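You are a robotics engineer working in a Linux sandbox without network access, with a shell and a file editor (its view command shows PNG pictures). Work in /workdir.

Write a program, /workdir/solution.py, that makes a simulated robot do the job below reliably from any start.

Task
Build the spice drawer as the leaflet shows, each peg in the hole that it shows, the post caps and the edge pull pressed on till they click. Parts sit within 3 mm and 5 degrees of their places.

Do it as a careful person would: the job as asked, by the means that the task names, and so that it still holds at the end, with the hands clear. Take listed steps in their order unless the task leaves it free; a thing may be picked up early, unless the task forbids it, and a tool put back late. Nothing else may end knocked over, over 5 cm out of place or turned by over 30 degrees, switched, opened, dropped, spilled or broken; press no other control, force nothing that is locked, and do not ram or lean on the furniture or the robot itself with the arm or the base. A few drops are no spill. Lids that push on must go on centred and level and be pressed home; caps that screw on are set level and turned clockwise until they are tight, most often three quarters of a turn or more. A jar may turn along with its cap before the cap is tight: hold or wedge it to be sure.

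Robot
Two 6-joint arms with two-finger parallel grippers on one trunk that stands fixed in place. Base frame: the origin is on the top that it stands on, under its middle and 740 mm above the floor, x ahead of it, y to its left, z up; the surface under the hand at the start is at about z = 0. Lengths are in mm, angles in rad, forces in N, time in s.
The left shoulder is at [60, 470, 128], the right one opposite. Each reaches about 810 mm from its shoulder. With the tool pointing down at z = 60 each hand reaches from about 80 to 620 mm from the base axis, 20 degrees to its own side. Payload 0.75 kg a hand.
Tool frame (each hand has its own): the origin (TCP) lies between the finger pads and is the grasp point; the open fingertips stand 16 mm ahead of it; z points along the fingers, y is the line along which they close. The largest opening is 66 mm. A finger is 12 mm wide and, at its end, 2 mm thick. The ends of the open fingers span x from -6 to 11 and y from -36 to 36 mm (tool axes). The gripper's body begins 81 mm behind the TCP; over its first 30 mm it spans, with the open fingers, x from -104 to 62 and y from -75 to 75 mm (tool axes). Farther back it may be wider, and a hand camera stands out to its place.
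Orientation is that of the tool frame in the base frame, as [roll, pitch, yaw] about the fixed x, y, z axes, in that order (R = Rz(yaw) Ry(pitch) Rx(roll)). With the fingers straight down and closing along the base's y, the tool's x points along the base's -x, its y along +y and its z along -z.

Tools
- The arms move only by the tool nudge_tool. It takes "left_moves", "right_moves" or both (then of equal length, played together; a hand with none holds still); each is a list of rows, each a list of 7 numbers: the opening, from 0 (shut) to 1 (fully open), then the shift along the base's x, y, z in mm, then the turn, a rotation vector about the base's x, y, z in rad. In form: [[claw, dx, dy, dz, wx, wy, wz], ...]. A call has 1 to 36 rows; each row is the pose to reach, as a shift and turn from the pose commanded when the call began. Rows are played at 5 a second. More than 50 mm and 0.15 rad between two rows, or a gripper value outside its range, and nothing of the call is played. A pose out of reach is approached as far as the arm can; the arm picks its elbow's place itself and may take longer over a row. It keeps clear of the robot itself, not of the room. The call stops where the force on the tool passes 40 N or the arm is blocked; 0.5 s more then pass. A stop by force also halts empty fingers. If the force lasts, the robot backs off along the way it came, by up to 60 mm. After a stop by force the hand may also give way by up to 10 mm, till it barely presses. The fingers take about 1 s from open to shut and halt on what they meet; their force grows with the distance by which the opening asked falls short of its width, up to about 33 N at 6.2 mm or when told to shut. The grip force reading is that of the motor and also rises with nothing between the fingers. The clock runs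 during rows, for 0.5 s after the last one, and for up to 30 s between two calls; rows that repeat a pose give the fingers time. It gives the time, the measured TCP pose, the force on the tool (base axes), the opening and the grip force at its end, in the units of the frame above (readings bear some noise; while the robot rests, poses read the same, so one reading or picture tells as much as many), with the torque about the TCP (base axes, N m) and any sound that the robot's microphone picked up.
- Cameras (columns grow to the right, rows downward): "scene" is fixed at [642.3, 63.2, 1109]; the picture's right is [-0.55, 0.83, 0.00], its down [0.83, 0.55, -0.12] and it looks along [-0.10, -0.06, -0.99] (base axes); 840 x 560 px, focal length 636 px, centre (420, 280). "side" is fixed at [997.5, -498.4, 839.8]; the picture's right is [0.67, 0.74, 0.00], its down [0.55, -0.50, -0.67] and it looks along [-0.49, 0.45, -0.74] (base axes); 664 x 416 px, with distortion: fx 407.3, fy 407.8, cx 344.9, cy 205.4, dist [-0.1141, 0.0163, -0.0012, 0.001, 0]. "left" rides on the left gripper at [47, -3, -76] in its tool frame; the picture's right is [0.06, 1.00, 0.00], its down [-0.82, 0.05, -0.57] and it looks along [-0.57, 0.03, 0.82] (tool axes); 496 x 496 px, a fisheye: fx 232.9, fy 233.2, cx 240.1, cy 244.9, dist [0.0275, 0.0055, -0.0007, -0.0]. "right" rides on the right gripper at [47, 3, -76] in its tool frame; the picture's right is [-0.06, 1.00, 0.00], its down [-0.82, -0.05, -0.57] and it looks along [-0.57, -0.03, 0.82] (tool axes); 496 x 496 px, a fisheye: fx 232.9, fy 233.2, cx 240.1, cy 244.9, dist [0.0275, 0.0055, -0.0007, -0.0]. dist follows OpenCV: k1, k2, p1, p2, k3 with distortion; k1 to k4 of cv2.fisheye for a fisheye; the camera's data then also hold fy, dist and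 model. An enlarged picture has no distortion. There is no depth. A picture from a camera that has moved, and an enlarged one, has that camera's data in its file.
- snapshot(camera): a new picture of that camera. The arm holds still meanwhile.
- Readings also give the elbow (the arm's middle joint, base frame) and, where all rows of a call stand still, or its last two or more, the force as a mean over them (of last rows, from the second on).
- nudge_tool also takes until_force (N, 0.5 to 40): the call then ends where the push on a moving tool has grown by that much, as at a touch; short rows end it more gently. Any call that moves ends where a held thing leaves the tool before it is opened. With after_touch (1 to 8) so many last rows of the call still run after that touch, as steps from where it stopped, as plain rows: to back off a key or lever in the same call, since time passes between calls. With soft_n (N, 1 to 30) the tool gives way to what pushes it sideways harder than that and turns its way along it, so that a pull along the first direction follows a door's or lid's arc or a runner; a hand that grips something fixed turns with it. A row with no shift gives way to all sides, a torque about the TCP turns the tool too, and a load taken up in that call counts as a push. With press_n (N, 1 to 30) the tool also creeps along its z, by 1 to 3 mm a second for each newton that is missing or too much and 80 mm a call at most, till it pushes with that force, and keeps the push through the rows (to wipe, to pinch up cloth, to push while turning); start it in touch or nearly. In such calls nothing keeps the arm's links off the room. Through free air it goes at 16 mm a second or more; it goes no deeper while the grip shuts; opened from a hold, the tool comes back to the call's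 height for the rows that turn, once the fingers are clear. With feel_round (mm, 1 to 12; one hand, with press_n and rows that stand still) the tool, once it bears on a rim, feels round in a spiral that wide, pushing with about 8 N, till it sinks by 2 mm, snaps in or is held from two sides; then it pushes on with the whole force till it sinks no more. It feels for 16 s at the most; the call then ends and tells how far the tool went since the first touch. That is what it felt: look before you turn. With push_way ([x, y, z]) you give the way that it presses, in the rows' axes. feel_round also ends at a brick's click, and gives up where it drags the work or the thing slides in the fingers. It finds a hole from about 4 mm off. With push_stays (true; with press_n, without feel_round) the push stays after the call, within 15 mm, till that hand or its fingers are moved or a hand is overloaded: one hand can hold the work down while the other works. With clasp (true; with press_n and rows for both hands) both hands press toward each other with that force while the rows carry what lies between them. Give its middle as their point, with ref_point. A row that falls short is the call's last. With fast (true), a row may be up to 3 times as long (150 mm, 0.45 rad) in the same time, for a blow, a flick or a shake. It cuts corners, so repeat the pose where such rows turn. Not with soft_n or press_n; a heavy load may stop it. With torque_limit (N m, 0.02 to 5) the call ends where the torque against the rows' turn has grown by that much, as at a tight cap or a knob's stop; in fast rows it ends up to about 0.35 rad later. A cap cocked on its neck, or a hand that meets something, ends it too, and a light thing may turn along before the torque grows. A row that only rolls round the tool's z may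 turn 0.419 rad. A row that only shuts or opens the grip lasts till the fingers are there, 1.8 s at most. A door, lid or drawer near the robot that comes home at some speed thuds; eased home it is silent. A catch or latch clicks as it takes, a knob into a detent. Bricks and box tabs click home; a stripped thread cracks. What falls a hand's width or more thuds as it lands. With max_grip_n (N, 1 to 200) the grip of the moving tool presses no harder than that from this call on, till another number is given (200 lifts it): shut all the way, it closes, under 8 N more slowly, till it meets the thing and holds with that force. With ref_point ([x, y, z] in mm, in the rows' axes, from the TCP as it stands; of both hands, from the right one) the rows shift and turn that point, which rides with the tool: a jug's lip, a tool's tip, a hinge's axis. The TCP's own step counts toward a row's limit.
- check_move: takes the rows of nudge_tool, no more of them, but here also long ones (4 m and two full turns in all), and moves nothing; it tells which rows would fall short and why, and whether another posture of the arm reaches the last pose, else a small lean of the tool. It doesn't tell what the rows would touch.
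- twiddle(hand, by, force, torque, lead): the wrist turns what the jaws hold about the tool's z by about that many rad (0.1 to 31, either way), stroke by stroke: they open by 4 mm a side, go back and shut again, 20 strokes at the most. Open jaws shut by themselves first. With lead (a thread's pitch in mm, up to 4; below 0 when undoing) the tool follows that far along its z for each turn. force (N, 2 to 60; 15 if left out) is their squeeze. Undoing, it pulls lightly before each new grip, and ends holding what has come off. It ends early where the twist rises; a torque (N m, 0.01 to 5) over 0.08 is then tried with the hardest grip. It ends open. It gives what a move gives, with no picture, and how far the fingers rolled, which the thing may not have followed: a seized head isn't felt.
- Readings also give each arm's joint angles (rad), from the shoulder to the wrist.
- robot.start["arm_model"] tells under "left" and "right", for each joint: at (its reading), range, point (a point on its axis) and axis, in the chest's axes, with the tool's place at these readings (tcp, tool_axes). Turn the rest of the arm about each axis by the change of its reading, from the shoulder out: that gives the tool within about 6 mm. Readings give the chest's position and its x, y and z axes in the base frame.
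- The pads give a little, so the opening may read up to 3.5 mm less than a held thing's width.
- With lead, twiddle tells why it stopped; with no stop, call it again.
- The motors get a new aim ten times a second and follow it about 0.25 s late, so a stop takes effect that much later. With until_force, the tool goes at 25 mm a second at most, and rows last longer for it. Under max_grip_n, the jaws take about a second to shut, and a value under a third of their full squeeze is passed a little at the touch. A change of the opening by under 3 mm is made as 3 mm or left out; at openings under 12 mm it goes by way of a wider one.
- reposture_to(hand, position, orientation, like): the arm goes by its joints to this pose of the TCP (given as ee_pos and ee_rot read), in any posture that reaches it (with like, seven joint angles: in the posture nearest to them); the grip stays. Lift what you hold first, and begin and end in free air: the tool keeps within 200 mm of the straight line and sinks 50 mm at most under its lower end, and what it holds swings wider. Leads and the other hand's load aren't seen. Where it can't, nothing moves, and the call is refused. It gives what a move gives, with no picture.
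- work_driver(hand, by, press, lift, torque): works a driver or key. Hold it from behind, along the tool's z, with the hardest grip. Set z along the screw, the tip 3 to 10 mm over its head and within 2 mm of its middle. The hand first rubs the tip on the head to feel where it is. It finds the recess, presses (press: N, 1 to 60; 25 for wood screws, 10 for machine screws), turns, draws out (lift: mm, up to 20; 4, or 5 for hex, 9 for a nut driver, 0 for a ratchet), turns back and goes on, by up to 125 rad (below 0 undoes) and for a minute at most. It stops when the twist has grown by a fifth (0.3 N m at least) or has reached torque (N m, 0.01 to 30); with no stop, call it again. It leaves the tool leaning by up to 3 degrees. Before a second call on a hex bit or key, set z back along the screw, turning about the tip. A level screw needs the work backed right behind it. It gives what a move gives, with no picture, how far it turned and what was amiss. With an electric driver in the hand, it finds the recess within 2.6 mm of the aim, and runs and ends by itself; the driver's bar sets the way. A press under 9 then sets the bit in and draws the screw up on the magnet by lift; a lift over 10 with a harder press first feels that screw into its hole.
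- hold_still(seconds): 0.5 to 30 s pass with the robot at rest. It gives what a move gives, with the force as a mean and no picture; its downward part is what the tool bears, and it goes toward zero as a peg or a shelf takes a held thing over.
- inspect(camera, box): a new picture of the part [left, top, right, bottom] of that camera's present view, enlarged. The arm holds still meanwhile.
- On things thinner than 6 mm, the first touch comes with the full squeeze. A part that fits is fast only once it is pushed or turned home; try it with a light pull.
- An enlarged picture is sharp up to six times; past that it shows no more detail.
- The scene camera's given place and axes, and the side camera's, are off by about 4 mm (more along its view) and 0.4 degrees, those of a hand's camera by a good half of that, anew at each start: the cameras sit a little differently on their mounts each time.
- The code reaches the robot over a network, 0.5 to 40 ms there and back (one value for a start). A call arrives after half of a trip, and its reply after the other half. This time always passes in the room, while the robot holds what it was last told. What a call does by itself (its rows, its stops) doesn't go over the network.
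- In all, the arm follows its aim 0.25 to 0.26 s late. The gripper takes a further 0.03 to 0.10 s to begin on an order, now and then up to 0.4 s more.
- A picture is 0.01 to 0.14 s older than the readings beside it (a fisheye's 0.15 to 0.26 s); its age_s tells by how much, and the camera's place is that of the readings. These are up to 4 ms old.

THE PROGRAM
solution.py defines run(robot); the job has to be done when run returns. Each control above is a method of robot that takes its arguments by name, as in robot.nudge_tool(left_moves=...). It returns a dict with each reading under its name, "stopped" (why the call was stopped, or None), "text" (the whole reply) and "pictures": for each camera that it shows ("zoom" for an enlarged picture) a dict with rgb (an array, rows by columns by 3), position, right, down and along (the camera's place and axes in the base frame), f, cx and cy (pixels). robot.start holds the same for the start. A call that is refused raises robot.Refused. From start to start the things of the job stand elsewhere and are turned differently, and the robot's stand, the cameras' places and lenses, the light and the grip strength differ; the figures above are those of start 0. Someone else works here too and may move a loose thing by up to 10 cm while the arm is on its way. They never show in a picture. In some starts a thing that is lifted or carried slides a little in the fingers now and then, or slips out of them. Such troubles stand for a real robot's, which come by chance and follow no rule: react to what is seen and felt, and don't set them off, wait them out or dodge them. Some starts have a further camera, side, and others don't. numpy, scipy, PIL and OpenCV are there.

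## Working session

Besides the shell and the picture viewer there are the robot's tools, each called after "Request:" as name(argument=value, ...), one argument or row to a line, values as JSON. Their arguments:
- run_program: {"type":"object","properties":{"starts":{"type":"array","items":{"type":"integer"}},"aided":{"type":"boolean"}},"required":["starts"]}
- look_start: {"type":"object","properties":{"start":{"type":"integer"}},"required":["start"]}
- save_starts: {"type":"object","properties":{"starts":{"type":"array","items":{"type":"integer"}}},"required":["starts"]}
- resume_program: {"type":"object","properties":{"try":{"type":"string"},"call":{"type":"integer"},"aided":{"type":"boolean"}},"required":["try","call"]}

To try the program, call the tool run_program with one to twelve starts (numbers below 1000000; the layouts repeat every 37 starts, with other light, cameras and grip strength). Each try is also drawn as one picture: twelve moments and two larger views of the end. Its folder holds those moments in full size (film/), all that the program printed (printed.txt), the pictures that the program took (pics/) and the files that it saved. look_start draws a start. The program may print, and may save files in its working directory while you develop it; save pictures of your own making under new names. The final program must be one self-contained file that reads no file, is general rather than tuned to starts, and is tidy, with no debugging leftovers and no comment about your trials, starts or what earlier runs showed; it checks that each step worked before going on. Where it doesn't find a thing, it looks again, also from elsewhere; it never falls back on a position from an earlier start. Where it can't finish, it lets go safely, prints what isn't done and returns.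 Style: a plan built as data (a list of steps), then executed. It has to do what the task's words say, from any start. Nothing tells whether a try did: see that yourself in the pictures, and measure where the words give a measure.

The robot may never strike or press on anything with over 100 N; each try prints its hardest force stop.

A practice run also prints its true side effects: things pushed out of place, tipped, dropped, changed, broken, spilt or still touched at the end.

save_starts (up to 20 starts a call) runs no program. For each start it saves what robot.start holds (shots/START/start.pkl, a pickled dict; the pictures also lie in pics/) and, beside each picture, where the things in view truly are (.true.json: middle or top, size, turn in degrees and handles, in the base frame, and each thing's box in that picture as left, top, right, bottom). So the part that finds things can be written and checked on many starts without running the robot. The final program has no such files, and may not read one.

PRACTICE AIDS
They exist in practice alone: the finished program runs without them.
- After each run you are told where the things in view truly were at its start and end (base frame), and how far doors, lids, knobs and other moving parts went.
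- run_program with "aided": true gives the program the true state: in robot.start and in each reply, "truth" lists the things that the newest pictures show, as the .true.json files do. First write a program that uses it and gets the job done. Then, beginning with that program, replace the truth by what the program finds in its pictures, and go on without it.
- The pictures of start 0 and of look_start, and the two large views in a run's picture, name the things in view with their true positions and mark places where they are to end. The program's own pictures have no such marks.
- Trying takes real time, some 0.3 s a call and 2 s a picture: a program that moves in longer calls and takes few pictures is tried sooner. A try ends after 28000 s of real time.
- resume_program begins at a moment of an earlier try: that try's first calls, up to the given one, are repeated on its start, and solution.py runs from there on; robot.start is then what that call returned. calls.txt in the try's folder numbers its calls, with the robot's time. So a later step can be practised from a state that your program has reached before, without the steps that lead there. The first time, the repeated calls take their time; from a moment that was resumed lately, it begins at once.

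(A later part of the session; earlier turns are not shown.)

```bash
cd /workdir; cat src/cell.py src/carry.py
```

```text
# ---------------------------------------------------------------- the robot among its things

TABLE = Blocks.of(box(-300, 1000, -1000, 1000, -100, 0))
ROBOT_FRAME = Blocks.of([box(-80, 90, -70, 70, 0, 1200), box(-80, 170, -330, 330, 0, 90)]
                        + [square(half, 0, top, 60, 470 * side) for side in (-1, 1) for half, top in ((112, 45), (60, 70))])
PARKED = {hand: joints(SHOULDER[hand], tool_pose((300, 500 * side, 320), 0, 0.1)) for hand, side in SIDE.items()}
STANDING, LEANING, EDGE_ON = (4, 4, 0.4, 1.0, 0.3, 3), (3, 3, 0.4, 2, 2, 3), (1, 4, 0.4, 1.0, 0.3, 3)
HELD = (4, 0.8, 4, 0.8, 4, 0.8)
CAMERA_OFF = offset_grid((3, 3), (3, 3), 0, (2.5, 0.5), (2.5, 0.5), (1, 1))
GONE, SEEN, WELL_SEEN = 0.3, 0.45, 0.7


class Thing:
    """A part or a fixture. Its pose is kept in the frame of the thing or arm that holds it."""

    def __init__(self, kind, T, holder=None):
        self.kind, self.fitted, self.score = kind, False, WELL_SEEN
        self.put(T, holder)

    def put(self, T, holder=None):
        self.holder, self.local = holder, squared_up(T if holder is None else inv(holder.T) @ T)

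    @property
    def T(self):
        return self.local if self.holder is None else self.holder.T @ self.local

    @property
    def corners(self):
        return apply(self.T, self.kind.shape.corners)

    @property
    def pivot(self):
        """The frame in which it is apt to shift: between the pads if held, else under its middle, with z as upright as may be."""
        if isinstance(self.holder, Arm):
            return inv(self.local) @ PAD_MIDDLE @ rot_y(np.arctan2(*self.holder.T[2, [0, 2]]))
        return SAME if self.T[2, 2] > 0.9 else inv(self.T) @ pose(apply(self.T, self.kind.shape.middle))


class Cell:
    """The arms, the cameras, and what is known of the things on the table."""

    def __init__(self, robot):
        self.link = Link(robot)
        self.arms = left, right = [Arm(self.link, hand) for hand in SIDE]
        left.other, right.other = right, left
        self.scene = self.link.lenses["scene"].T
        self.things, self.board, self.home, self.wood, self.last_views = [], None, None, {}, []
        self.random = np.random.default_rng(0)

    def add(self, kind, T, holder=None):
        self.things.append(Thing(kind, T, holder))
        return self.things[-1]

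    def forget(self, part):
        part.fitted = False
        self.things.remove(part)

    @property
    def drawer(self):
        """The drawer bottom and all that is fitted to it."""
        return [t for t in self.things if t is self.board or t.fitted]

    @property
    def fixtures(self):
        return [t for t in self.things if t.kind in (BOTTOM_KIND, TRAY_KIND, RACK_KIND)]

    def loose(self, kind):
        return [t for t in self.things if t.kind is kind and not t.fitted]

    def lacks(self, kind):
        return sum(t.kind is kind for t in self.things) < STOCK.count(kind)

    def level(self, point, inset=0.0):
        """The height of the top under a point."""
        for fixture in self.fixtures:
            low, high = fixture.kind.shape.boxes[0]
            if (np.abs(apply(inv(fixture.T), point) - (low + high) / 2) < (high - low) / 2 - inset)[:2].all():
                return fixture.T[2, 3]
        return 0.0

    # ---- keeping clear

    def obstacles(self, *but):
        standing = [t for t in self.things if t not in but and not isinstance(t.holder, Arm)]
        return Blocks.joined([TABLE, ROBOT_FRAME] + [t.kind.shape.blocks.at(t.T, t.kind.margin) for t in standing])

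    @staticmethod
    def bulk(arm, read):
        """The arm's links, hand and load with the joints at these readings."""
        tools = arm.modelled(read, arm.error)
        parts = [link_blocks(arm.shoulder, read + arm.error[:6]).at(SAME), hand_blocks(max(arm.width, 66 * arm.claw), margin=2).at(tools)]
        return Blocks.joined(parts + ([arm.load.kind.shape.blocks.at(tools @ arm.load.local)] if arm.load else []))

    def travel(self, arm, goal):
        """Takes an arm to a tool pose, or to joint readings, by a way that keeps clear of everything."""
        arm.renew_aim()
        arm.stand()
        arm.bias = SAME
        start, goal = arm.meant, goal if goal.ndim == 1 else arm.joints_for(goal)
        fixed = Blocks.joined([self.obstacles(), self.bulk(arm.other, arm.other.read_joints())])
        ends = self.bulk(arm, np.array([start, goal]))
        tight = ends.clearance(fixed, 30.0)

        def shortfall(vias):
            stops = [start, *vias, goal]
            path = np.vstack([np.linspace(a, b, int(np.abs(b - a).max() / 0.04) + 2) for a, b in zip(stops, stops[1:])])
            if (path[:, 4] < min(0.25, start[4], goal[4])).any() or (path < JOINT_LOW).any() or (path > JOINT_HIGH).any():
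                return np.inf
            away = norm(forward(arm.base, path)[:, None, :3, 3] - forward(arm.base, np.array([start, goal]))[:, :3, 3])
            wanted = np.minimum(22, (tight - 3 + 0.12 * away).min(1))
            return (wanted - self.bulk(arm, path).clearance(fixed, 22.0)).max()

        best = (np.inf, [])
        for vias in self.detours(arm, start, goal):
            best = min(best, (shortfall(vias), vias), key=lambda way: way[0])
            if best[0] <= 0:
                break
        if best[0] > 0: log('  travel', arm.hand[0], goal, 'vias', len(best[1]), 'short %.1f' % best[0], tight)  #dev
        if best[0] > 6:
            raise Trouble(f"no clear way for the {arm.hand} arm")
        arm.swing(*best[1], goal)

    def travel_near(self, arm, poses):
        """Travels to the first of the tool poses that is within reach and well clear, or else to the clearest."""
        arm.bias = SAME
        read = arm.joints_for(np.array(poses))
        room = self.bulk(arm, read).clearance(self.obstacles(), 15.0)
        self.travel(arm, read[np.argmax(room - 100 * np.isinf(awkwardness(read + arm.error[:6])) - 100 * (read[:, 2] < 0.35))])

    def detours(self, arm, start, goal):
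        """Lists of postures to pass on the way, the shortest first."""
        def raised(q, height):
            up = arm.joints_for(shifted(arm.modelled(q, arm.error), UP * height))
            return up if np.isfinite(awkwardness(up)) else q - [0, height / norm(forward(arm.base, q)[:2, 3] - arm.base[:2]), 0, 0, 0, 0]

        for first, last in sorted(itertools.product((0, 50, 100, 170), repeat=2), key=sum):
            yield [raised(q, height) for q, height in ((start, first), (goal, last)) if height]
        for _ in range(150):
            first, last = self.random.choice((0, 30, 80, 150), 2)
            middle = start + (goal - start) * self.random.uniform(0.2, 0.8, 6) + self.random.normal([0, -0.3, 0.1, 0, 0, 0], 0.25)
            yield [raised(start, first), middle, raised(goal, last)]

    def back_off(self, arm):
        """Takes a hand straight out from among things: upward, or if empty along its fingers where that is clearer."""
        arm.stand()
        ways = []
        for way in [UP] + ([] if arm.load else [-arm.T[:3, 2]]):
            poses = shifted(arm.T, np.arange(0, 125, 8)[:, None] * way)
            read = arm.joints_for(poses)
            room = self.bulk(arm, read).clearance(self.obstacles(), 8.0)
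            last = np.argmax(room - 100 * (read[:, 2] < min(0.45, read[0, 2])))
            ways.append((room[1:last + 1].min(initial=8.0), last, poses[last]))
        _, last, T = max(ways, key=lambda way: way[0])
        if last:
            arm.go(T, speed=6)

    def park(self, *arms):
        for arm in arms or self.arms:
            if np.abs(arm.read_joints() - PARKED[arm.hand]).max() > 0.1:
                self.travel(arm, PARKED[arm.hand])

    # ---- looking

    def eye(self, camera):
        return next((arm.camera for arm in self.arms if arm.hand == camera), self.scene)

    def sight(self, views, free=(), used=(), sigma=None):
        """Sets up a fit of the free things (each with its spread) and, if sigma is given, the cameras, helped by the used things;
        all else only hides. Gives the sight, and the bodies of the things and of the cameras, these by their names."""
        cameras = {view.camera: Body(None, self.eye(view.camera), sigma) for view in views}

        def body(shape, T, holder, *more):
            carrier = cameras.get(holder.hand) if isinstance(holder, Arm) else None
            return Body(shape, T if carrier is None else inv(carrier.T) @ T, *more, carrier=carrier)

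        things = {t: body(t.kind.shape, t.T, t.holder, free[t] if t in free else None, t in free or t in used, t.pivot) for t in self.things}
        robot = [body(shape, T, arm, None, False) for arm in self.arms for shape, T in arm.shapes]
        return Sight({view: cameras[view.camera] for view in views}, [*things.values(), *robot]), things | cameras

    def from_above(self, free):
        """Fits things in a close-up from the scene camera; gives their bodies, and leaves it to the caller to believe them."""
        sight, bodies = self.sight([self.link.close_up("scene", self.scene, np.vstack([t.corners for t in free]))], free)
        sight.refine((10, 6, 3, 2))
        shown('above', sight, bodies, free, self)  #dev
        return bodies

    def from_hands(self, targets, free, used, offsets=None):
        """Fits things, and the cameras if there are used things to go by, in two pictures from each of the hands: a whole one and
        a close-up of its target points. The free things are first sought at the offsets. Gives the bodies."""
        pairs = [(self.link.picture(arm.hand), self.link.close_up(arm.hand, arm.camera, points, 3.0)) for arm, points in targets.items()]
        self.last_views = [view for pair in pairs for view in pair]
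        dump(self, self.last_views, free, used, offsets)  #dev
        return self.fit_views(pairs, free, used, offsets)  #dev

    def fit_views(self, pairs, free, used, offsets):  #dev
        sight, bodies = self.sight(self.last_views, free, used, (2.5, 2.5, 2.5, 1, 1, 1) if used else None)
        starts = [b.T.copy() for b in sight.free]
        scenery = [b for b in sight.bodies if b.used and b.carrier is None]
        for pair in pairs if used else ():
            camera = sight.views[pair[0]]
            Sight(dict.fromkeys(pair, camera), sight.bodies).only(camera, scenery, sight.search(camera, CAMERA_OFF, pair[0], scenery))
        view, slack = (pairs[0][0], 2) if len(pairs) == 1 else (pairs[1][1], 3)
        for body in [bodies[t] for t in free if offsets is not None]:
            sight.only(body, [body], sight.search(body, offsets, view, [body], slack, keep=4))
        sight.refine((4, 2), starts)
        shown('hand ' + ' '.join(pair[0].camera[0] for pair in pairs), sight, bodies, free, self)  #dev
        for group in ([t for t in used if t not in free], [t for t in used if t is self.board]):
            scores, counts = np.array([(bodies[t].score, bodies[t].count) for t in group]).reshape(-1, 2).T
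            if counts.sum() > 80 and scores @ counts < SEEN * counts.sum():
                raise Trouble("things aren't where they were")
        return bodies

    def believe(self, bodies, things=()):
        """Takes over fitted poses: first those of the hands' cameras, then those of the things."""
        for arm in self.arms:
            if arm.hand in bodies:
                arm.correct(bodies[arm.hand].T)
        for thing in things:
            thing.put(bodies[thing].placed, thing.holder)

    def watch(self, arm, poses):
        """Takes the other hand to where it sees an arm's load from the side as that goes through the poses, and is out of its way."""
        watcher, part = arm.other, arm.load
        watcher.grip(66)
        watcher.bias = SAME
        tools = poses @ inv(part.local)
        swept = [self.bulk(arm, q) for q in arm.joints_for(np.array([arm.T, *tools, tools[-1] @ at(0, 0, -STAND_OFF)]))]
        points = part.kind.shape.points[self.random.permutation(len(part.kind.shape.points))[:60]]
        points = np.array([apply(T, points) for T in poses])
        grid = np.meshgrid(np.arange(0, 360, 15) * DEG, np.arange(30, 81, 12) * DEG, np.arange(4) * np.pi / 2, (0, 0.25), (130, 170, 220, 280, 350))
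        heading, pitch, roll, lean, distance = (a.ravel() for a in grid)
        eyes = tool_pose(points.mean((0, 1)), heading, pitch) @ rot_z(roll) @ pose(-distance[:, None] * UP)
        posts = eyes @ rot_y(lean) @ pose(-HAND_CAMERA)
        cost = awkwardness(watcher.posture(posts)) / 2 + 4 * (1 - np.abs(eyes[:, :3, 2] @ tools[0, :3, 1])) + distance / 150
        posts, cost = posts[np.isfinite(cost)], cost[np.isfinite(cost)]
        room = self.bulk(watcher, watcher.joints_for(posts)).clearance(Blocks.joined([self.obstacles(), *swept]), 40.0)
        cost += 2 * ramp(room, 40, 18) + 100 * ramp(room, 18, -20)
        posts, cost = posts[np.argsort(cost)[:80]], np.sort(cost)[:80]
        standing = [(t.kind.shape, t.T) for t in self.things if not isinstance(t.holder, Arm)]
        screens = [Group(standing + [(arm.shapes[0][0], T)]) for T in tools]
        fingers, lens = watcher.shapes[0][0], self.link.lenses[watcher.hand]
        for (i, T), (screen, P) in itertools.product(enumerate(posts), zip(screens, points)):
            camera = T @ watcher.camera_in_tool
            hidden = screen.hides(camera[:3, 3], P) | fingers.hides(HAND_CAMERA, apply(inv(T), P))
            cost[i] += 6 * (hidden | ~lens.inside(lens.project(apply(inv(camera), P)), 25)).mean() / len(poses)
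        log('  watch %.1f' % cost.min(), (posts[cost.argmin()] @ watcher.camera_in_tool)[:3, 3] - points.mean((0, 1)), 'y', tools[0, :3, 1])  #dev
        self.travel(watcher, posts[cost.argmin()])


# ---------------------------------------------------------------- picking up, passing and carrying

NEARBY, ASIDE = offset_grid((6, 1), (6, 1), (4, 2), 0, 0, (2, 2)), offset_grid(0, (6, 1), (4, 2), 0, 0, (2, 1))
SLID, HELD_OUT = offset_grid((24, 2), 0, (24, 2), 0, (40, 2), 0), offset_grid((8, 1), (8, 1), (8, 1), 0, 0, 0)


def arrive(arm, T, start, tolerance):
    """Comes slowly from start to a tool pose, and once more with its miss made up if that is too large."""
    aim = T
    for _ in range(3):
        arm.go(shifted(start, aim[:3, 3] - T[:3, 3]), speed=12)
        arm.go(aim, speed=5)
        miss = arm.T[:3, 3] - T[:3, 3]
        if (np.abs(miss @ T[:3, :3]) < tolerance).all():
            return
        aim = shifted(aim, -0.5 * miss)


def close_on(arm, part, grip):
    """Shuts the fingers on a part, whose faces then lie flat on the pads."""
    arm.grip(0, rows=2)
    log('  closed', arm.hand[0], arm.width, 'off', vec(inv(arm.T) @ part.T @ grip.G), 'F', arm.reading('grasp_force'))  #dev
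    if not -4 < arm.width - grip.width < 2.5:
        arm.grip(grip.width + PICK_SPREAD)
        arm.stand()
        arm.go(arm.T @ at(0, 0, -STAND_OFF), speed=8)
        raise Trouble(f"the fingers didn't close on the {part.kind.name}")
    arm.stand()
    part.put(arm.T @ small_pose(as_vector(inv(arm.T) @ part.T @ grip.G) * (1, 0, 1, 0, 1, 0)) @ inv(grip.G), arm)
    arm.load, arm.load_width = part, grip.width


def check_hold(arm):
    if not arm.holds:
        raise Trouble(f"the {arm.load.kind.name} slipped out of the fingers")


def reach_for(cell, part, grip):
    """Brings the open fingers round a part."""
    arm = grip.arm
    arm.grip(grip.width + PICK_SPREAD)
    near = part.T @ grip.G @ at(0, 0, -STAND_OFF)
    cell.travel_near(arm, [near @ at(0, 0, -40), shifted(near, 40 * UP), shifted(near @ at(0, 0, -15), 15 * UP), near])
    sigma = EDGE_ON if part.kind.long else LEANING if part.kind in (PEG_KIND, POST_KIND) else STANDING
    for offsets in (ASIDE if part.kind.long else NEARBY, None):
        bodies = cell.from_hands({arm: around((part.T @ grip.G)[:3, 3], 35)}, {part: sigma}, cell.fixtures, offsets)
        if bodies[part].score < SEEN:
            cell.forget(part)
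            raise Trouble(f"the {part.kind.name} isn't where it was")
        cell.believe(bodies, [part])
        if offsets is not None:
            if part.kind in RIBBED_KINDS and turn_about_if_wrong(cell, part, cell.last_views):
                raise Trouble(f"the {part.kind.name} stands the other way round")
            arm.go(part.T @ grip.G @ at(0, 0, -STAND_OFF), speed=12)
    arrive(arm, part.T @ grip.G, part.T @ grip.G @ at(0, 0, -20), (2.0, 2.5, 2.0))


def pick_up(cell, part, grip):
    reach_for(cell, part, grip)
    close_on(grip.arm, part, grip)
    grip.arm.go(shifted(grip.arm.T, UP * LIFT), speed=6)
    check_hold(grip.arm)
    cell.back_off(grip.arm)


def look_at_load(cell, arm, used, points):
    """Has both hands measure how a part lies in the fingers of one, and where it is among the used things."""
    part = arm.load
    check_hold(arm)
    bodies = cell.from_hands({arm: points, arm.other: np.vstack([points, part.corners])}, {part: HELD}, used, SLID)
    if bodies[part].score < SEEN:
        raise Trouble(f"the {part.kind.name} can't be made out in the fingers")
    cell.believe(bodies, [part])


def hold_out(cell, part, meeting):
    cell.travel(part.holder, meeting @ inv(part.local))
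    check_hold(part.holder)


def pass_over(cell, part, meeting, grip):
    giver, taker = part.holder, grip.arm
    hold_out(cell, part, meeting)
    taker.grip(grip.width + PASS_SPREAD)
    near = part.T @ grip.G @ at(0, 0, -STAND_OFF)
    cell.travel_near(taker, [near @ at(0, 0, -35), near @ at(0, 0, -15), near])
    sigma = (1.5, 5, 1.5, 2, 0.7, 2) if part.kind.long else (5, 5, 5, 2, 2, 2)
    for offsets in (HELD_OUT * (0.25, 1, 0.25, 1, 1, 1) if part.kind.long else HELD_OUT, None):
        body = cell.from_hands({taker: around((part.T @ grip.G)[:3, 3], 35)}, {part: sigma}, (), offsets)[part]
        check_hold(giver)
        if body.score < SEEN:
            raise Trouble(f"the {part.kind.name} can't be made out for the hand-over")
        taker.bias = squared_up(part.T @ inv(body.T) @ taker.bias)
        if offsets is not None:
            taker.go(part.T @ grip.G @ at(0, 0, -STAND_OFF + 8), speed=12)
    arrive(taker, part.T @ grip.G, part.T @ grip.G @ at(0, 0, -20), (1.5, 2.5, 1.5))
    close_on(taker, part, grip)
    giver.load = None
    giver.relax()
    giver.grip(giver.load_width + RELEASE_SPREAD, rows=2)
    giver.stand()
    giver.go(giver.T @ at(0, 0, -STAND_OFF - 15), speed=10)
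    check_hold(taker)
    cell.park(giver)


def find_route(cell, step):
    """A part for the step, be it in a hand or at rest, and the way for it to the hand that can fit it."""
    kind, obstacles, ends = step.kind, cell.obstacles(), {}
    for arm in cell.arms:
        ends[arm] = grips_at(arm, kind, cell.board.T @ step.release, step.rise, RELEASE_SPREAD, obstacles, kind.blindness())
        ends[arm].cost += step.strain(arm, cell.board.T, ends[arm].G)
    for arm in cell.arms:
        if arm.load:
            grip = Grips(arm, inv(arm.load.local)[None], np.array([arm.load_width]), np.zeros(1))
            return arm.load, best_route(kind, [Route(step.costs(cell, arm).min(), [grip[0]], [])], [grip], ends, obstacles)
    best = None, Route(np.inf, [], [])
    for most in (1, 3):
        for part in [t for t in cell.loose(kind) if cell.level(t.T[:3, 3]) == cell.board.T[2, 3]] or cell.loose(kind):
            best = min(best, (part, route_from_rest(kind, part.T, ends, cell.obstacles(part), most)), key=lambda way: way[1].cost)
            if best[1].cost < 1:
                break
        if np.isfinite(best[1].cost):
            break
    return best


def fetch(cell, step):
    """Gets a part for the step into the hand that can fit it; gives that arm."""
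    if not cell.loose(step.kind):
        seek(cell, step.kind, find_part)
    part, route = find_route(cell, step)
    if route.meetings and isinstance(part.holder, Arm):
        hold_out(cell, part, route.meetings[0])
        cell.watch(part.holder, part.T[None])
        look_at_load(cell, part.holder, (), part.corners)
        cell.park(part.holder.other)
        part, route = find_route(cell, step)
    if np.isinf(route.cost):
        raise NoWay(f"there is no way to get a {step.kind.name} to its place")
    log(' route %.1f' % route.cost, part.T[:3, 3], [(g.arm.hand[0], g.G[:3, 3], 'h%.0f p%.2f r%d' % (np.arctan2(g.G[1, 2], g.G[0, 2]) / DEG, np.arccos(-g.G[2, 2]), g.G[2, 0] > 0)) for g in route.grips])  #dev
    if not isinstance(part.holder, Arm):
        pick_up(cell, part, route.grips[0])
    for meeting, grip in zip(route.meetings, route.grips[1:]):
        pass_over(cell, part, meeting, grip)
    return part.holder


def set_down(cell, arm):
    """Lays what a hand holds on a free spot of the table, as flat as it can, and lets go of it."""
    part = arm.load
    grid = np.meshgrid(np.arange(200, 651, 50), arm.side * np.arange(100, 551, 50), np.arange(-150, 181, 30) * DEG)
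    x, y, yaw = (a.ravel() for a in grid)
    poses = np.concatenate([pose(np.c_[x, y, 0 * x]) @ rot_z(yaw) @ rest for rest in part.kind.rests + [pose(R=part.T[:3, :3])]])
    poses[:, 2, 3] -= (poses[:, 2, :3] @ part.kind.shape.corners.T).min(1) + poses[:, 2, 3]
    cost = access_cost(arm, poses @ inv(part.local), arm.load_width, LIFT, RELEASE_SPREAD, cell.obstacles())
    room = part.kind.shape.blocks.at(shifted(poses, UP * 20)).clearance(cell.obstacles(), 20.0)
    room = np.minimum(room, part.kind.shape.blocks.at(poses).clearance(Blocks.joined([t.kind.shape.blocks.at(t.T) for t in cell.things if t is not part]), 20.0))
    T = poses[np.argmin(np.minimum(cost, 1e3) + 1e3 * (room < 15) + np.linspace(0, 5, len(poses)))]
    cell.travel(arm, shifted(T, UP * LIFT) @ inv(part.local))
    arm.bear([T @ inv(part.local)], -UP, (0, 0, 0), speed=4)
    release(arm, T)


def release(arm, T, holder=None):
    """Opens the fingers on a part that rests at T, and draws them back."""
    arm.relax()
    arm.load.put(T, holder)
    arm.load = None
    arm.grip(arm.load_width + RELEASE_SPREAD, rows=2)
    arm.go(arm.T @ at(0, 0, -STAND_OFF), speed=7)
```

```bash
cd /workdir; cat src/work.py
```

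```text
# ---------------------------------------------------------------- fitting the parts

SINK = 6.0
SEATED, UNSEATED = (1.5, 1, 4, 2, 2, 2), offset_grid((6, 2), (6, 2), (14, 2), (6, 3), (6, 2), 0)


@dataclass
class Step:
    """One part to fit: its place on the drawer bottom, how it goes in, and the heights over its place at which it may catch.
    It is let go drop mm over its place, and brought in with its outer side lowered by the angle dip."""
    kind: Kind
    place: np.ndarray
    how: object
    ledges: tuple
    drop: float = 0.0
    dip: float = 0.0
    part: Thing = None

    def __str__(self):
        return f"the {self.kind.name} at ({self.place[0, 3]:.0f}, {self.place[1, 3]:.0f}) on the drawer bottom"

    @property
    def release(self):
        return shifted(self.place, UP * self.drop)

    @property
    def rise(self):
        return self.ledges[0] + 14 - self.drop

    @property
    def outward(self):
        return unit(np.sign(self.place[:3, 3]) * (1, 1, 0))

    def strain(self, arm, board, G):
        """What it costs an arm with these grips to dip the part."""
        dipped = turned_about(self.place, self.place[:3, 3], np.cross(UP, self.outward) * self.dip)
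        return awkwardness(arm.posture(board @ dipped @ G)) / 2 if self.dip else 0.0

    @property
    def done(self):
        return self.part is not None and self.part.fitted

    def do(self, cell):
        for fixture in cell.fixtures:
            if fixture is cell.board or any(part.holder is fixture for part in cell.loose(self.kind)):
                follow(cell, fixture)
        fit_part(cell, self)

    def costs(self, cell, arm):
        """What it costs an arm to fit its load as it holds it, for each turn that leaves the part the same."""
        G = self.kind.turns @ inv(arm.load.local)
        cost = access_cost(arm, cell.board.T @ self.release @ G, arm.load_width, self.rise, RELEASE_SPREAD, cell.obstacles())
        return cost + self.strain(arm, cell.board.T, G)


class Fitting:
    """An arm with a part over the place where the part belongs, and the other hand looking on.
    Offsets are poses of the part in the frame of that place; lag is how far the arm trails them on its way down."""

    def __init__(self, cell, arm, step):
        self.cell, self.arm, self.step, self.part, self.lag = cell, arm, step, arm.load, SAME
        places = step.place @ step.kind.turns
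        reach = reach_cost(arm, cell.board.T @ places @ inv(self.part.local), 0)
        self.place = places[np.argmin(np.minimum(step.costs(cell, arm), 50 + np.minimum(reach, 50)))]
        self.outward = step.outward @ self.place[:3, :3]
        cell.travel_near(arm, [self.tool(at(0, 0, step.ledges[0] + extra)) for extra in (40, 30, 20, 14)])
        cell.watch(arm, self.goal @ np.array([at(0, 0, step.ledges[0] + 3), at(0, 0, step.drop)]))
        gripped = self.part.local
        self.look(np.zeros(3))
        distance, angle = gap(inv(gripped), inv(self.part.local))
        if (distance > 6 or angle > 6 * DEG) and np.isinf(step.costs(cell, arm).min()):
            raise Trouble(f"the {step.kind.name} has slid too far in the fingers")

    @property
    def goal(self):
        return self.cell.board.T @ self.place

    @property
    def offset(self):
        return inv(self.goal) @ self.part.T

    def tool(self, offset):
        return self.goal @ inv(self.lag) @ offset @ inv(self.part.local)

    def where(self, point):
        """How far a point of the part is from where it belongs."""
        return apply(self.offset, point) - point

    def look(self, nose):
        points = np.vstack([around(apply(T, nose), 22) for T in (self.part.T, self.goal @ at(0, 0, self.step.ledges[0]))])
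        look_at_load(self.cell, self.arm, self.cell.drawer, points)
        state(self, 'look', nose)  #dev

    def try_bearing(self, offsets, point, force=0.0, aside=(0, 0, 0), speed=2.0):
        """Goes through the offsets with a point of the part pressing down by a force (lightly, if that is None) and aside."""
        point = apply(self.part.local, point)
        force = SINK / self.arm.give(point)[2, 2] if force is None else force
        ran = self.arm.bear([self.tool(o) for o in offsets], self.goal[:3, :3] @ aside - UP * force, point, speed)
        check_hold(self.arm)
        return ran

    def bear(self, *how, **more):
        if not self.try_bearing(*how, **more):
            raise Trouble(f"the {self.part.kind.name} met with too much force")

    def line_up(self, nose, start, offset, tolerance):
        """Comes from start to an offset, each time by the same way so that the joints' friction acts alike,
        till the nose is over its spot within the tolerance."""
        for attempt in range(4):
            self.bear([start], nose, speed=5)
            self.bear([offset], nose, speed=3)
            self.lag = self.offset @ inv(offset) @ self.lag
            state(self, 'lined', nose)  #dev
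            if attempt == 0:
                self.look(nose)
            miss = apply(self.offset, nose) - apply(offset, nose)
            if norm(miss * (1, 1, 0.3)) < tolerance * (1 + attempt / 4):
                return

    def is_below(self, nose, height):
        """Says whether the nose has sunk below a height, as felt and then as seen."""
        state(self, 'felt', nose)  #dev
        if self.where(nose)[2] < height:
            self.look(nose)
        return self.where(nose)[2] < height

    def check_seat(self, height, *points):
        for point in points:
            miss = self.where(point)
            if miss[2] > height or norm(miss[:2]) > 6 or self.offset[2, 2] < np.cos(10 * DEG):
                raise Trouble(f"the {self.part.kind.name} didn't go home")


def state(job, tag, nose=(0, 0, 0)):  #dev
    log('  ', tag, job.where(nose), 'tilt', vec(job.offset)[3:], 'F', np.array(job.arm.reading('wrist_force')), 'call', CALLS[0])  #dev


def push_in(job):
    """Pegs and posts: lines the part up and pecks at the hole till it goes in, and presses it home."""
    ledge = job.step.ledges[0]
    nose = np.array([0, 0, -ledge])
    sideways = unit(np.cross(UP, job.arm.T[:3, 3] - job.arm.shoulder)) @ job.goal[:3, :3]
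    for peck in range(8):
        spot = rot_z(2.4 * peck)[:2, 0] * max(0, 0.3 * (peck - 1))
        job.line_up(nose, shifted(at(*spot, ledge + 14), 4 * sideways), at(*spot, ledge + 3), 0.45)
        job.bear([at(*spot, ledge - 7)], nose)
        if job.is_below(nose, ledge - 2.5):
            break
    else:
        raise Trouble(f"the {job.part.kind.name} didn't find its hole")
    for force in (6.0, 10.0):
        job.bear([at(0, 0, 2)], nose, force)
        state(job, 'home', nose)  #dev
        job.look(nose)
        if job.where(nose)[2] < 1.2:
            break
    job.check_seat(5, nose)


def slide_in(job):
    """Panels: at each ledge, works first one end in and then the other, and lowers the part home."""
    arm, ledges = job.arm, job.step.ledges
    first, second = sorted(job.part.kind.noses, key=lambda nose: -unit(apply(inv(arm.camera) @ job.part.T, nose))[2])
    along = unit(first - second)
    across = np.cross(UP, along)

    def slanted(height, other_height, shift):
        return shifted(turned_about(SAME, first, across * (other_height - height) / norm(first - second)), UP * height + along * shift)

    def moved(nose, aside, shift=0.0):
        swung = turned_about(SAME, first, np.cross(second - first, across) * aside / norm(second - first) ** 2)
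        return shifted(swung if nose is second else pose(across * aside), along * shift)

    def rub(nose, ledge, offset, shifts):
        strokes = [[moved(nose, side * width, shift), moved(nose, 0, shift)] for width, shift in zip((2.5, 4, 6, 8), shifts) for side in (1, -1)]
        for stroke in [[SAME]] + strokes:
            job.bear([move @ offset for move in stroke], nose, None)
            if job.is_below(nose, ledge - 2.5):
                return job.check_seat(ledge, nose)
        raise Trouble(f"the {job.part.kind.name} didn't find its way in")

    for ledge in ledges:
        job.line_up(first, moved(first, 4) @ slanted(ledge + 9, ledge + 16, -2), slanted(ledge + 3, ledge + 12, -2), 0.7)
        rub(first, ledge, slanted(ledge, ledge + 10, -2), (0, 0, -1, 1))
        job.bear([slanted(ledge - 6, ledge + 8, -2)], first)
        job.line_up(second, moved(second, 4) @ slanted(ledge - 6, ledge + 9, 2.5), slanted(ledge - 7, ledge + 3, 2.5), 0.9)
        rub(second, ledge, slanted(ledge - 7, ledge, 2.5), (0, 0, 1.5, -1.5))
        job.bear([slanted(ledge - 9, ledge - 8, 1)], first)
    middle, height = apply(inv(job.part.local), (0, 0, 0)), ledges[-1] - 8
    while height > job.step.drop:
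        height = max(height - 20, job.step.drop)
        job.bear([at(0, 0, height)], middle, speed=4)
        state(job, 'lower', first)  #dev
        job.check_seat(height + 12, middle)
    if not job.step.drop:
        job.bear([SAME], middle, 2.0)
    job.look(first)
    job.check_seat(job.step.drop + 8, first, second)


def hook_over(job, nose, slant=SAME):
    """Dips a rim over the outer side of its seat, draws it in against that side, and levels it till the inner rim drops too."""
    ledge, out = job.step.ledges[0], job.outward

    def dipped(aside, height, share=1.0):
        return shifted(turned_about(SAME, nose, np.cross(UP, out) * job.step.dip * share) @ slant, out * aside + UP * height)

    job.arm.go(job.tool(dipped(0, ledge + 14, 0.5)), speed=8)
    job.look(nose)
    job.arm.go(job.tool(dipped(5, ledge + 6)), speed=3)
    state(job, 'near', nose)  #dev
    job.bear([dipped(5, ledge)], nose, 1.2)
    state(job, 'down', nose)  #dev
    for pull in (2.0, 3.0):
        job.bear([dipped(-3, ledge)], nose, 1.2, -pull * out)
        state(job, 'drawn', nose)  #dev
        job.bear([dipped(-3, ledge, -0.2)], nose, 1.5, -pull * out)
        state(job, 'level', nose)  #dev
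        job.bear([dipped(0, ledge - 4, 0)], nose, 2.0)
        state(job, 'back', nose)  #dev
        if job.where(nose)[2] < ledge - 3:
            return
    raise Trouble(f"the {job.part.kind.name} didn't slip over its seat")


def press_home(job):
    """Presses harder and harder, keeping the part centred, till it has been felt to snap down."""
    aside, levels, middle = np.zeros(2), [], np.zeros(3)
    for force in range(4, 41, 4):
        if not job.try_bearing([at(*aside, 1)], middle, force):
            break
        aside -= 0.7 * job.where(middle)[:2]
        levels.append(job.where(middle)[2])
        state(job, 'force %d' % force)  #dev
        felt = job.arm.reading("wrist_force")[2]
        if felt > (27 if (np.diff(levels[1:]) < -0.6).any() else 33) or levels[-1] < -3:
            break
    job.arm.relax()
    job.look(middle)
    job.check_seat(5, middle)


def cap_on(job):
    hook_over(job, np.array([0, 0, -job.step.ledges[0]]))
    press_home(job)


def pull_on(job):
    """Sets the pull astride the front with one end low, slides that end against the end of the notch, and lowers the other."""
    along = np.array([0, 1, 0]) * np.sign((inv(job.goal) @ job.arm.T)[1, 2] + 1e-9) * -1
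    end = 40 * along
    slant = shifted(turned_about(SAME, end, np.cross(UP, along) * 4 * DEG), -4 * along)
    hook_over(job, end - UP * job.step.ledges[0], slant)
    job.bear([slant], end, 2.0)
    state(job, 'sunk', end)  #dev
    job.look(end)
    job.bear([shifted(slant, 6 * along)], end, 1.5, 1.5 * along)
    state(job, 'slid', end)  #dev
    job.bear([pose(2 * along)], np.zeros(3), 2.0, 1.0 * along)
    state(job, 'flat', end)  #dev
    job.look(end)
    press_home(job)


def check_fit(cell, arm, part):
    """Looks how a part that has been let go sits; if it isn't in its place, it counts as loose again."""
    place = part.T
    points = np.vstack([part.corners, around(place[:3, 3], 35)])
    body = cell.from_hands({arm: points, arm.other: points}, {part: SEATED}, cell.drawer, UNSEATED)[part]
    miss = as_vector(inv(place) @ body.T)
    log('  seat', part.kind.name, '%.2f/%d' % (body.score, body.count), vec(inv(place) @ body.T))  #dev
    if body.score < SEEN:
        cell.forget(part)
    elif miss[2] > 2.8 or norm(miss[:2]) > 4.5 or norm(miss[3:]) > 8 * DEG:
        part.put(body.T, cell.board)
        part.fitted = False
    else:
        return
    raise Trouble(f"the {part.kind.name} didn't stay in its place")


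def fit_part(cell, step):
    """Fetches a part, fits it, lets go and checks how it sits."""
    arm = fetch(cell, step)
    job = Fitting(cell, arm, step)
    step.how(job)
    step.part, job.part.fitted = job.part, True
    release(arm, job.goal, cell.board)
    check_fit(cell, arm, job.part)
    cell.park(arm.other, arm)


# ---------------------------------------------------------------- sliding the drawer within reach

FINGERTIP, SQUEEZE = np.array([0.0, 0.0, 14.0]), 8.0


def stances(cell, steps):
    """Poses for the drawer near the one it first had, with a cost for how hard the steps that are left would be there; the best first."""
    start = cell.board.T
    poses = np.array([start] + [pose((x, y, 0)) @ cell.home @ rot_z(degrees * DEG)
                                for x in (0, -10, -20, -30) for y in range(-24, 25, 12) for degrees in range(-24, 25, 3)])
    others = Blocks.joined([t.kind.shape.blocks.at(t.T) for t in cell.things if t not in cell.drawer])
    room = np.min([BOTTOM.blocks.at(np.array([blend(start, T, s) for T in poses])).clearance(others) for s in (0.5, 1)], 0)
    distance, angle = np.array([gap(start, T) for T in poses]).T
    cost = np.where(distance + angle > 1e-3, 1 + 2 * ramp(room, 10, 4) + 100 * (room < 3) + distance / 40 + angle, 0)
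    built = [BOTTOM.blocks]
    for step in steps:
        if not step.done:
            G, width, weakness = step.kind.grips
            G = (step.kind.turns[:, None] @ G).reshape(-1, 4, 4)
            width, weakness = np.tile(width, len(step.kind.turns)), np.tile(weakness + step.kind.blindness(), len(step.kind.turns))
            some = cell.random.permutation(np.flatnonzero((G[:, 2, 2] < 0) & (weakness < 4)))[:500]
            weakness = weakness[some] + tightness(step.release @ G[some], width[some], RELEASE_SPREAD, Blocks.joined(built))
            grips = Grips(None, G[some], width[some], weakness).sample(120)
            least = np.min([(reach_cost(arm, poses[:, None] @ step.release @ grips.G, step.rise) + step.strain(arm, poses[:, None], grips.G)
                             + grips.cost).min(1) for arm in cell.arms], 0)
            cost += np.minimum(least, 10) ** 2 / 4
        built.append(step.kind.shape.blocks.at(step.place))
    log('  stance', vec(inv(start) @ poses[cost.argmin()]), '%.1f' % cost.min(), 'room %.1f' % room[cost.argmin()], 'as is %.1f' % cost[(distance + angle).argmin()])  #dev
    return poses[np.argsort(cost)]


def pinch_poses(cell, goal):
    """For each hand, the tool's pose on the drawer bottom with its shut fingers just off the side edge; None if there is no room."""
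    board, holds = cell.board, {}
    heading, pitch, roll = (a.ravel() for a in np.meshgrid(np.arange(-180, 180, 10) * DEG, np.arange(0.1, 1.05, 0.1), (0, np.pi)))
    skew = 40 * np.clip(yaw_of(inv(board.T) @ goal) / (10 * DEG), -1, 1)
    for arm, side in zip(cell.arms, SIDE.values()):
        tools = np.concatenate([tool_pose((x - side * skew, 148 * side, -10), heading, pitch) @ rot_z(roll) @ pose(-FINGERTIP) for x in (-40, -15, 10)])
        own = Blocks.joined([t.kind.shape.blocks.at(t.local if t.fitted else SAME) for t in cell.drawer])
        cost = tightness(shifted(tools, (0, 4 * side, 0)), np.zeros(len(tools)), 0, own) + 6 * (tools[:, 1, 2] * side + 0.45) ** 2
        cost += np.max([access_cost(arm, blend(board.T, goal, s) @ tools, 0, 40, 0, cell.obstacles(*cell.drawer)) for s in (0, 0.5, 1)], 0)
        if np.isinf(cost.min()):
            return None
        holds[arm] = tools[cost.argmin()]
        log('  pinch', arm.hand, '%.1f' % cost.min(), apply(tools[cost.argmin()], FINGERTIP), tools[cost.argmin()][:3, 2] * 10)  #dev
    return holds


def slide_drawer(cell, goal, holds):
    """Pinches the drawer bottom by its side edges between both hands' fingertips and slides it to a new pose."""
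    board, start = cell.board, cell.board.T
    for arm, hold in holds.items():
        beside = start @ shifted(hold, (0, 4 * arm.side, 0))
        arm.grip(0)
        cell.travel_near(arm, [beside @ at(0, 0, -back) for back in (70, STAND_OFF)])
        cell.believe(cell.from_hands({arm: around(apply(beside, FINGERTIP), 60)}, {}, cell.drawer + cell.fixtures))
        arm.go(beside @ at(0, 0, -STAND_OFF), beside, speed=6)
    drag = {arm: np.zeros(3) for arm in holds}

    def push(way, squeeze):
        aims = {arm: arm.aims_along(arm.joints_for(way @ hold), drag[arm] - way[:, :3, 1] * arm.side * squeeze, FINGERTIP) for arm, hold in holds.items()}
        if not play(cell.link, aims):
            raise Trouble("the arms met something as they slid the drawer")
        log('  tips', [apply(inv(way[-1]) @ arm.T, FINGERTIP) for arm in holds], [np.array(arm.reading('wrist_force')) for arm in holds], [d.copy() for d in drag.values()])  #dev

    holds = {arm: shifted(hold, (0, -6 * arm.side, 0)) for arm, hold in holds.items()}
    for squeeze in (1.0, SQUEEZE / 2):
        push(np.array([start] * 6), squeeze)
    holds = {arm: inv(start) @ arm.T for arm in holds}
    push(np.array([start] * 6), SQUEEZE)
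    tips, done = np.array([apply(hold, FINGERTIP) for hold in holds.values()]), 0.0
    for share in (0.2, 0.5, 0.8, 1, 1, 1):
        meant = blend(start, goal, share)
        push(np.array([blend(start, goal, s) for s in np.linspace(done, share, 9)[1:]] + [meant]), SQUEEZE)
        now = np.array([apply(inv(meant) @ arm.T, FINGERTIP) for arm in holds])
        if abs(norm(now[0] - now[1]) - norm(tips[0] - tips[1])) > 14 or np.abs(now[:, 2] - tips[:, 2]).max() > 10:
            raise Trouble("the drawer bottom slipped from between the fingertips")
        swing = rot_z(np.cross(unit(tips[0] - tips[1]), unit(now[0] - now[1]))[2])
        board.put(meant @ shifted(swing, (now - apply(swing, tips)).mean(0) * (1, 1, 0)))
        distance, angle = gap(board.T, goal)
        log('  slid', share, vec(inv(meant) @ board.T))  #dev
        if distance < 3 and angle < DEG:
            break
        for arm, tip in zip(holds, tips):
            drag[arm][:2] += 0.8 * np.linalg.solve(arm.give(FINGERTIP)[:2, :2], (apply(meant, tip) - apply(board.T, tip))[:2])
            drag[arm] *= min(1, 0.6 * SQUEEZE / max(norm(drag[arm]), 1e-9))
        done = share
    play(cell.link, {arm: arm.slack_aims() for arm in holds})
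    for arm in holds:
        aside = shifted(arm.T, board.T[:3, 1] * 5 * arm.side)
        arm.go(aside, aside @ at(0, 0, -STAND_OFF), speed=6)
    cell.park()
    log('  believed', vec(inv(goal) @ board.T))  #dev
    look_round(cell)
    log('  seen', vec(inv(goal) @ board.T))  #dev


def bring_within_reach(cell, steps):
    """Slides the drawer, if need be, to where the steps that are left can best be done."""
    for _ in range(3):
        for goal in stances(cell, steps)[:12]:
            if max(gap(goal, cell.board.T)) < 1e-3:
                return
            holds = pinch_poses(cell, goal)
            if holds:
                slide_drawer(cell, goal, holds)
                break
```

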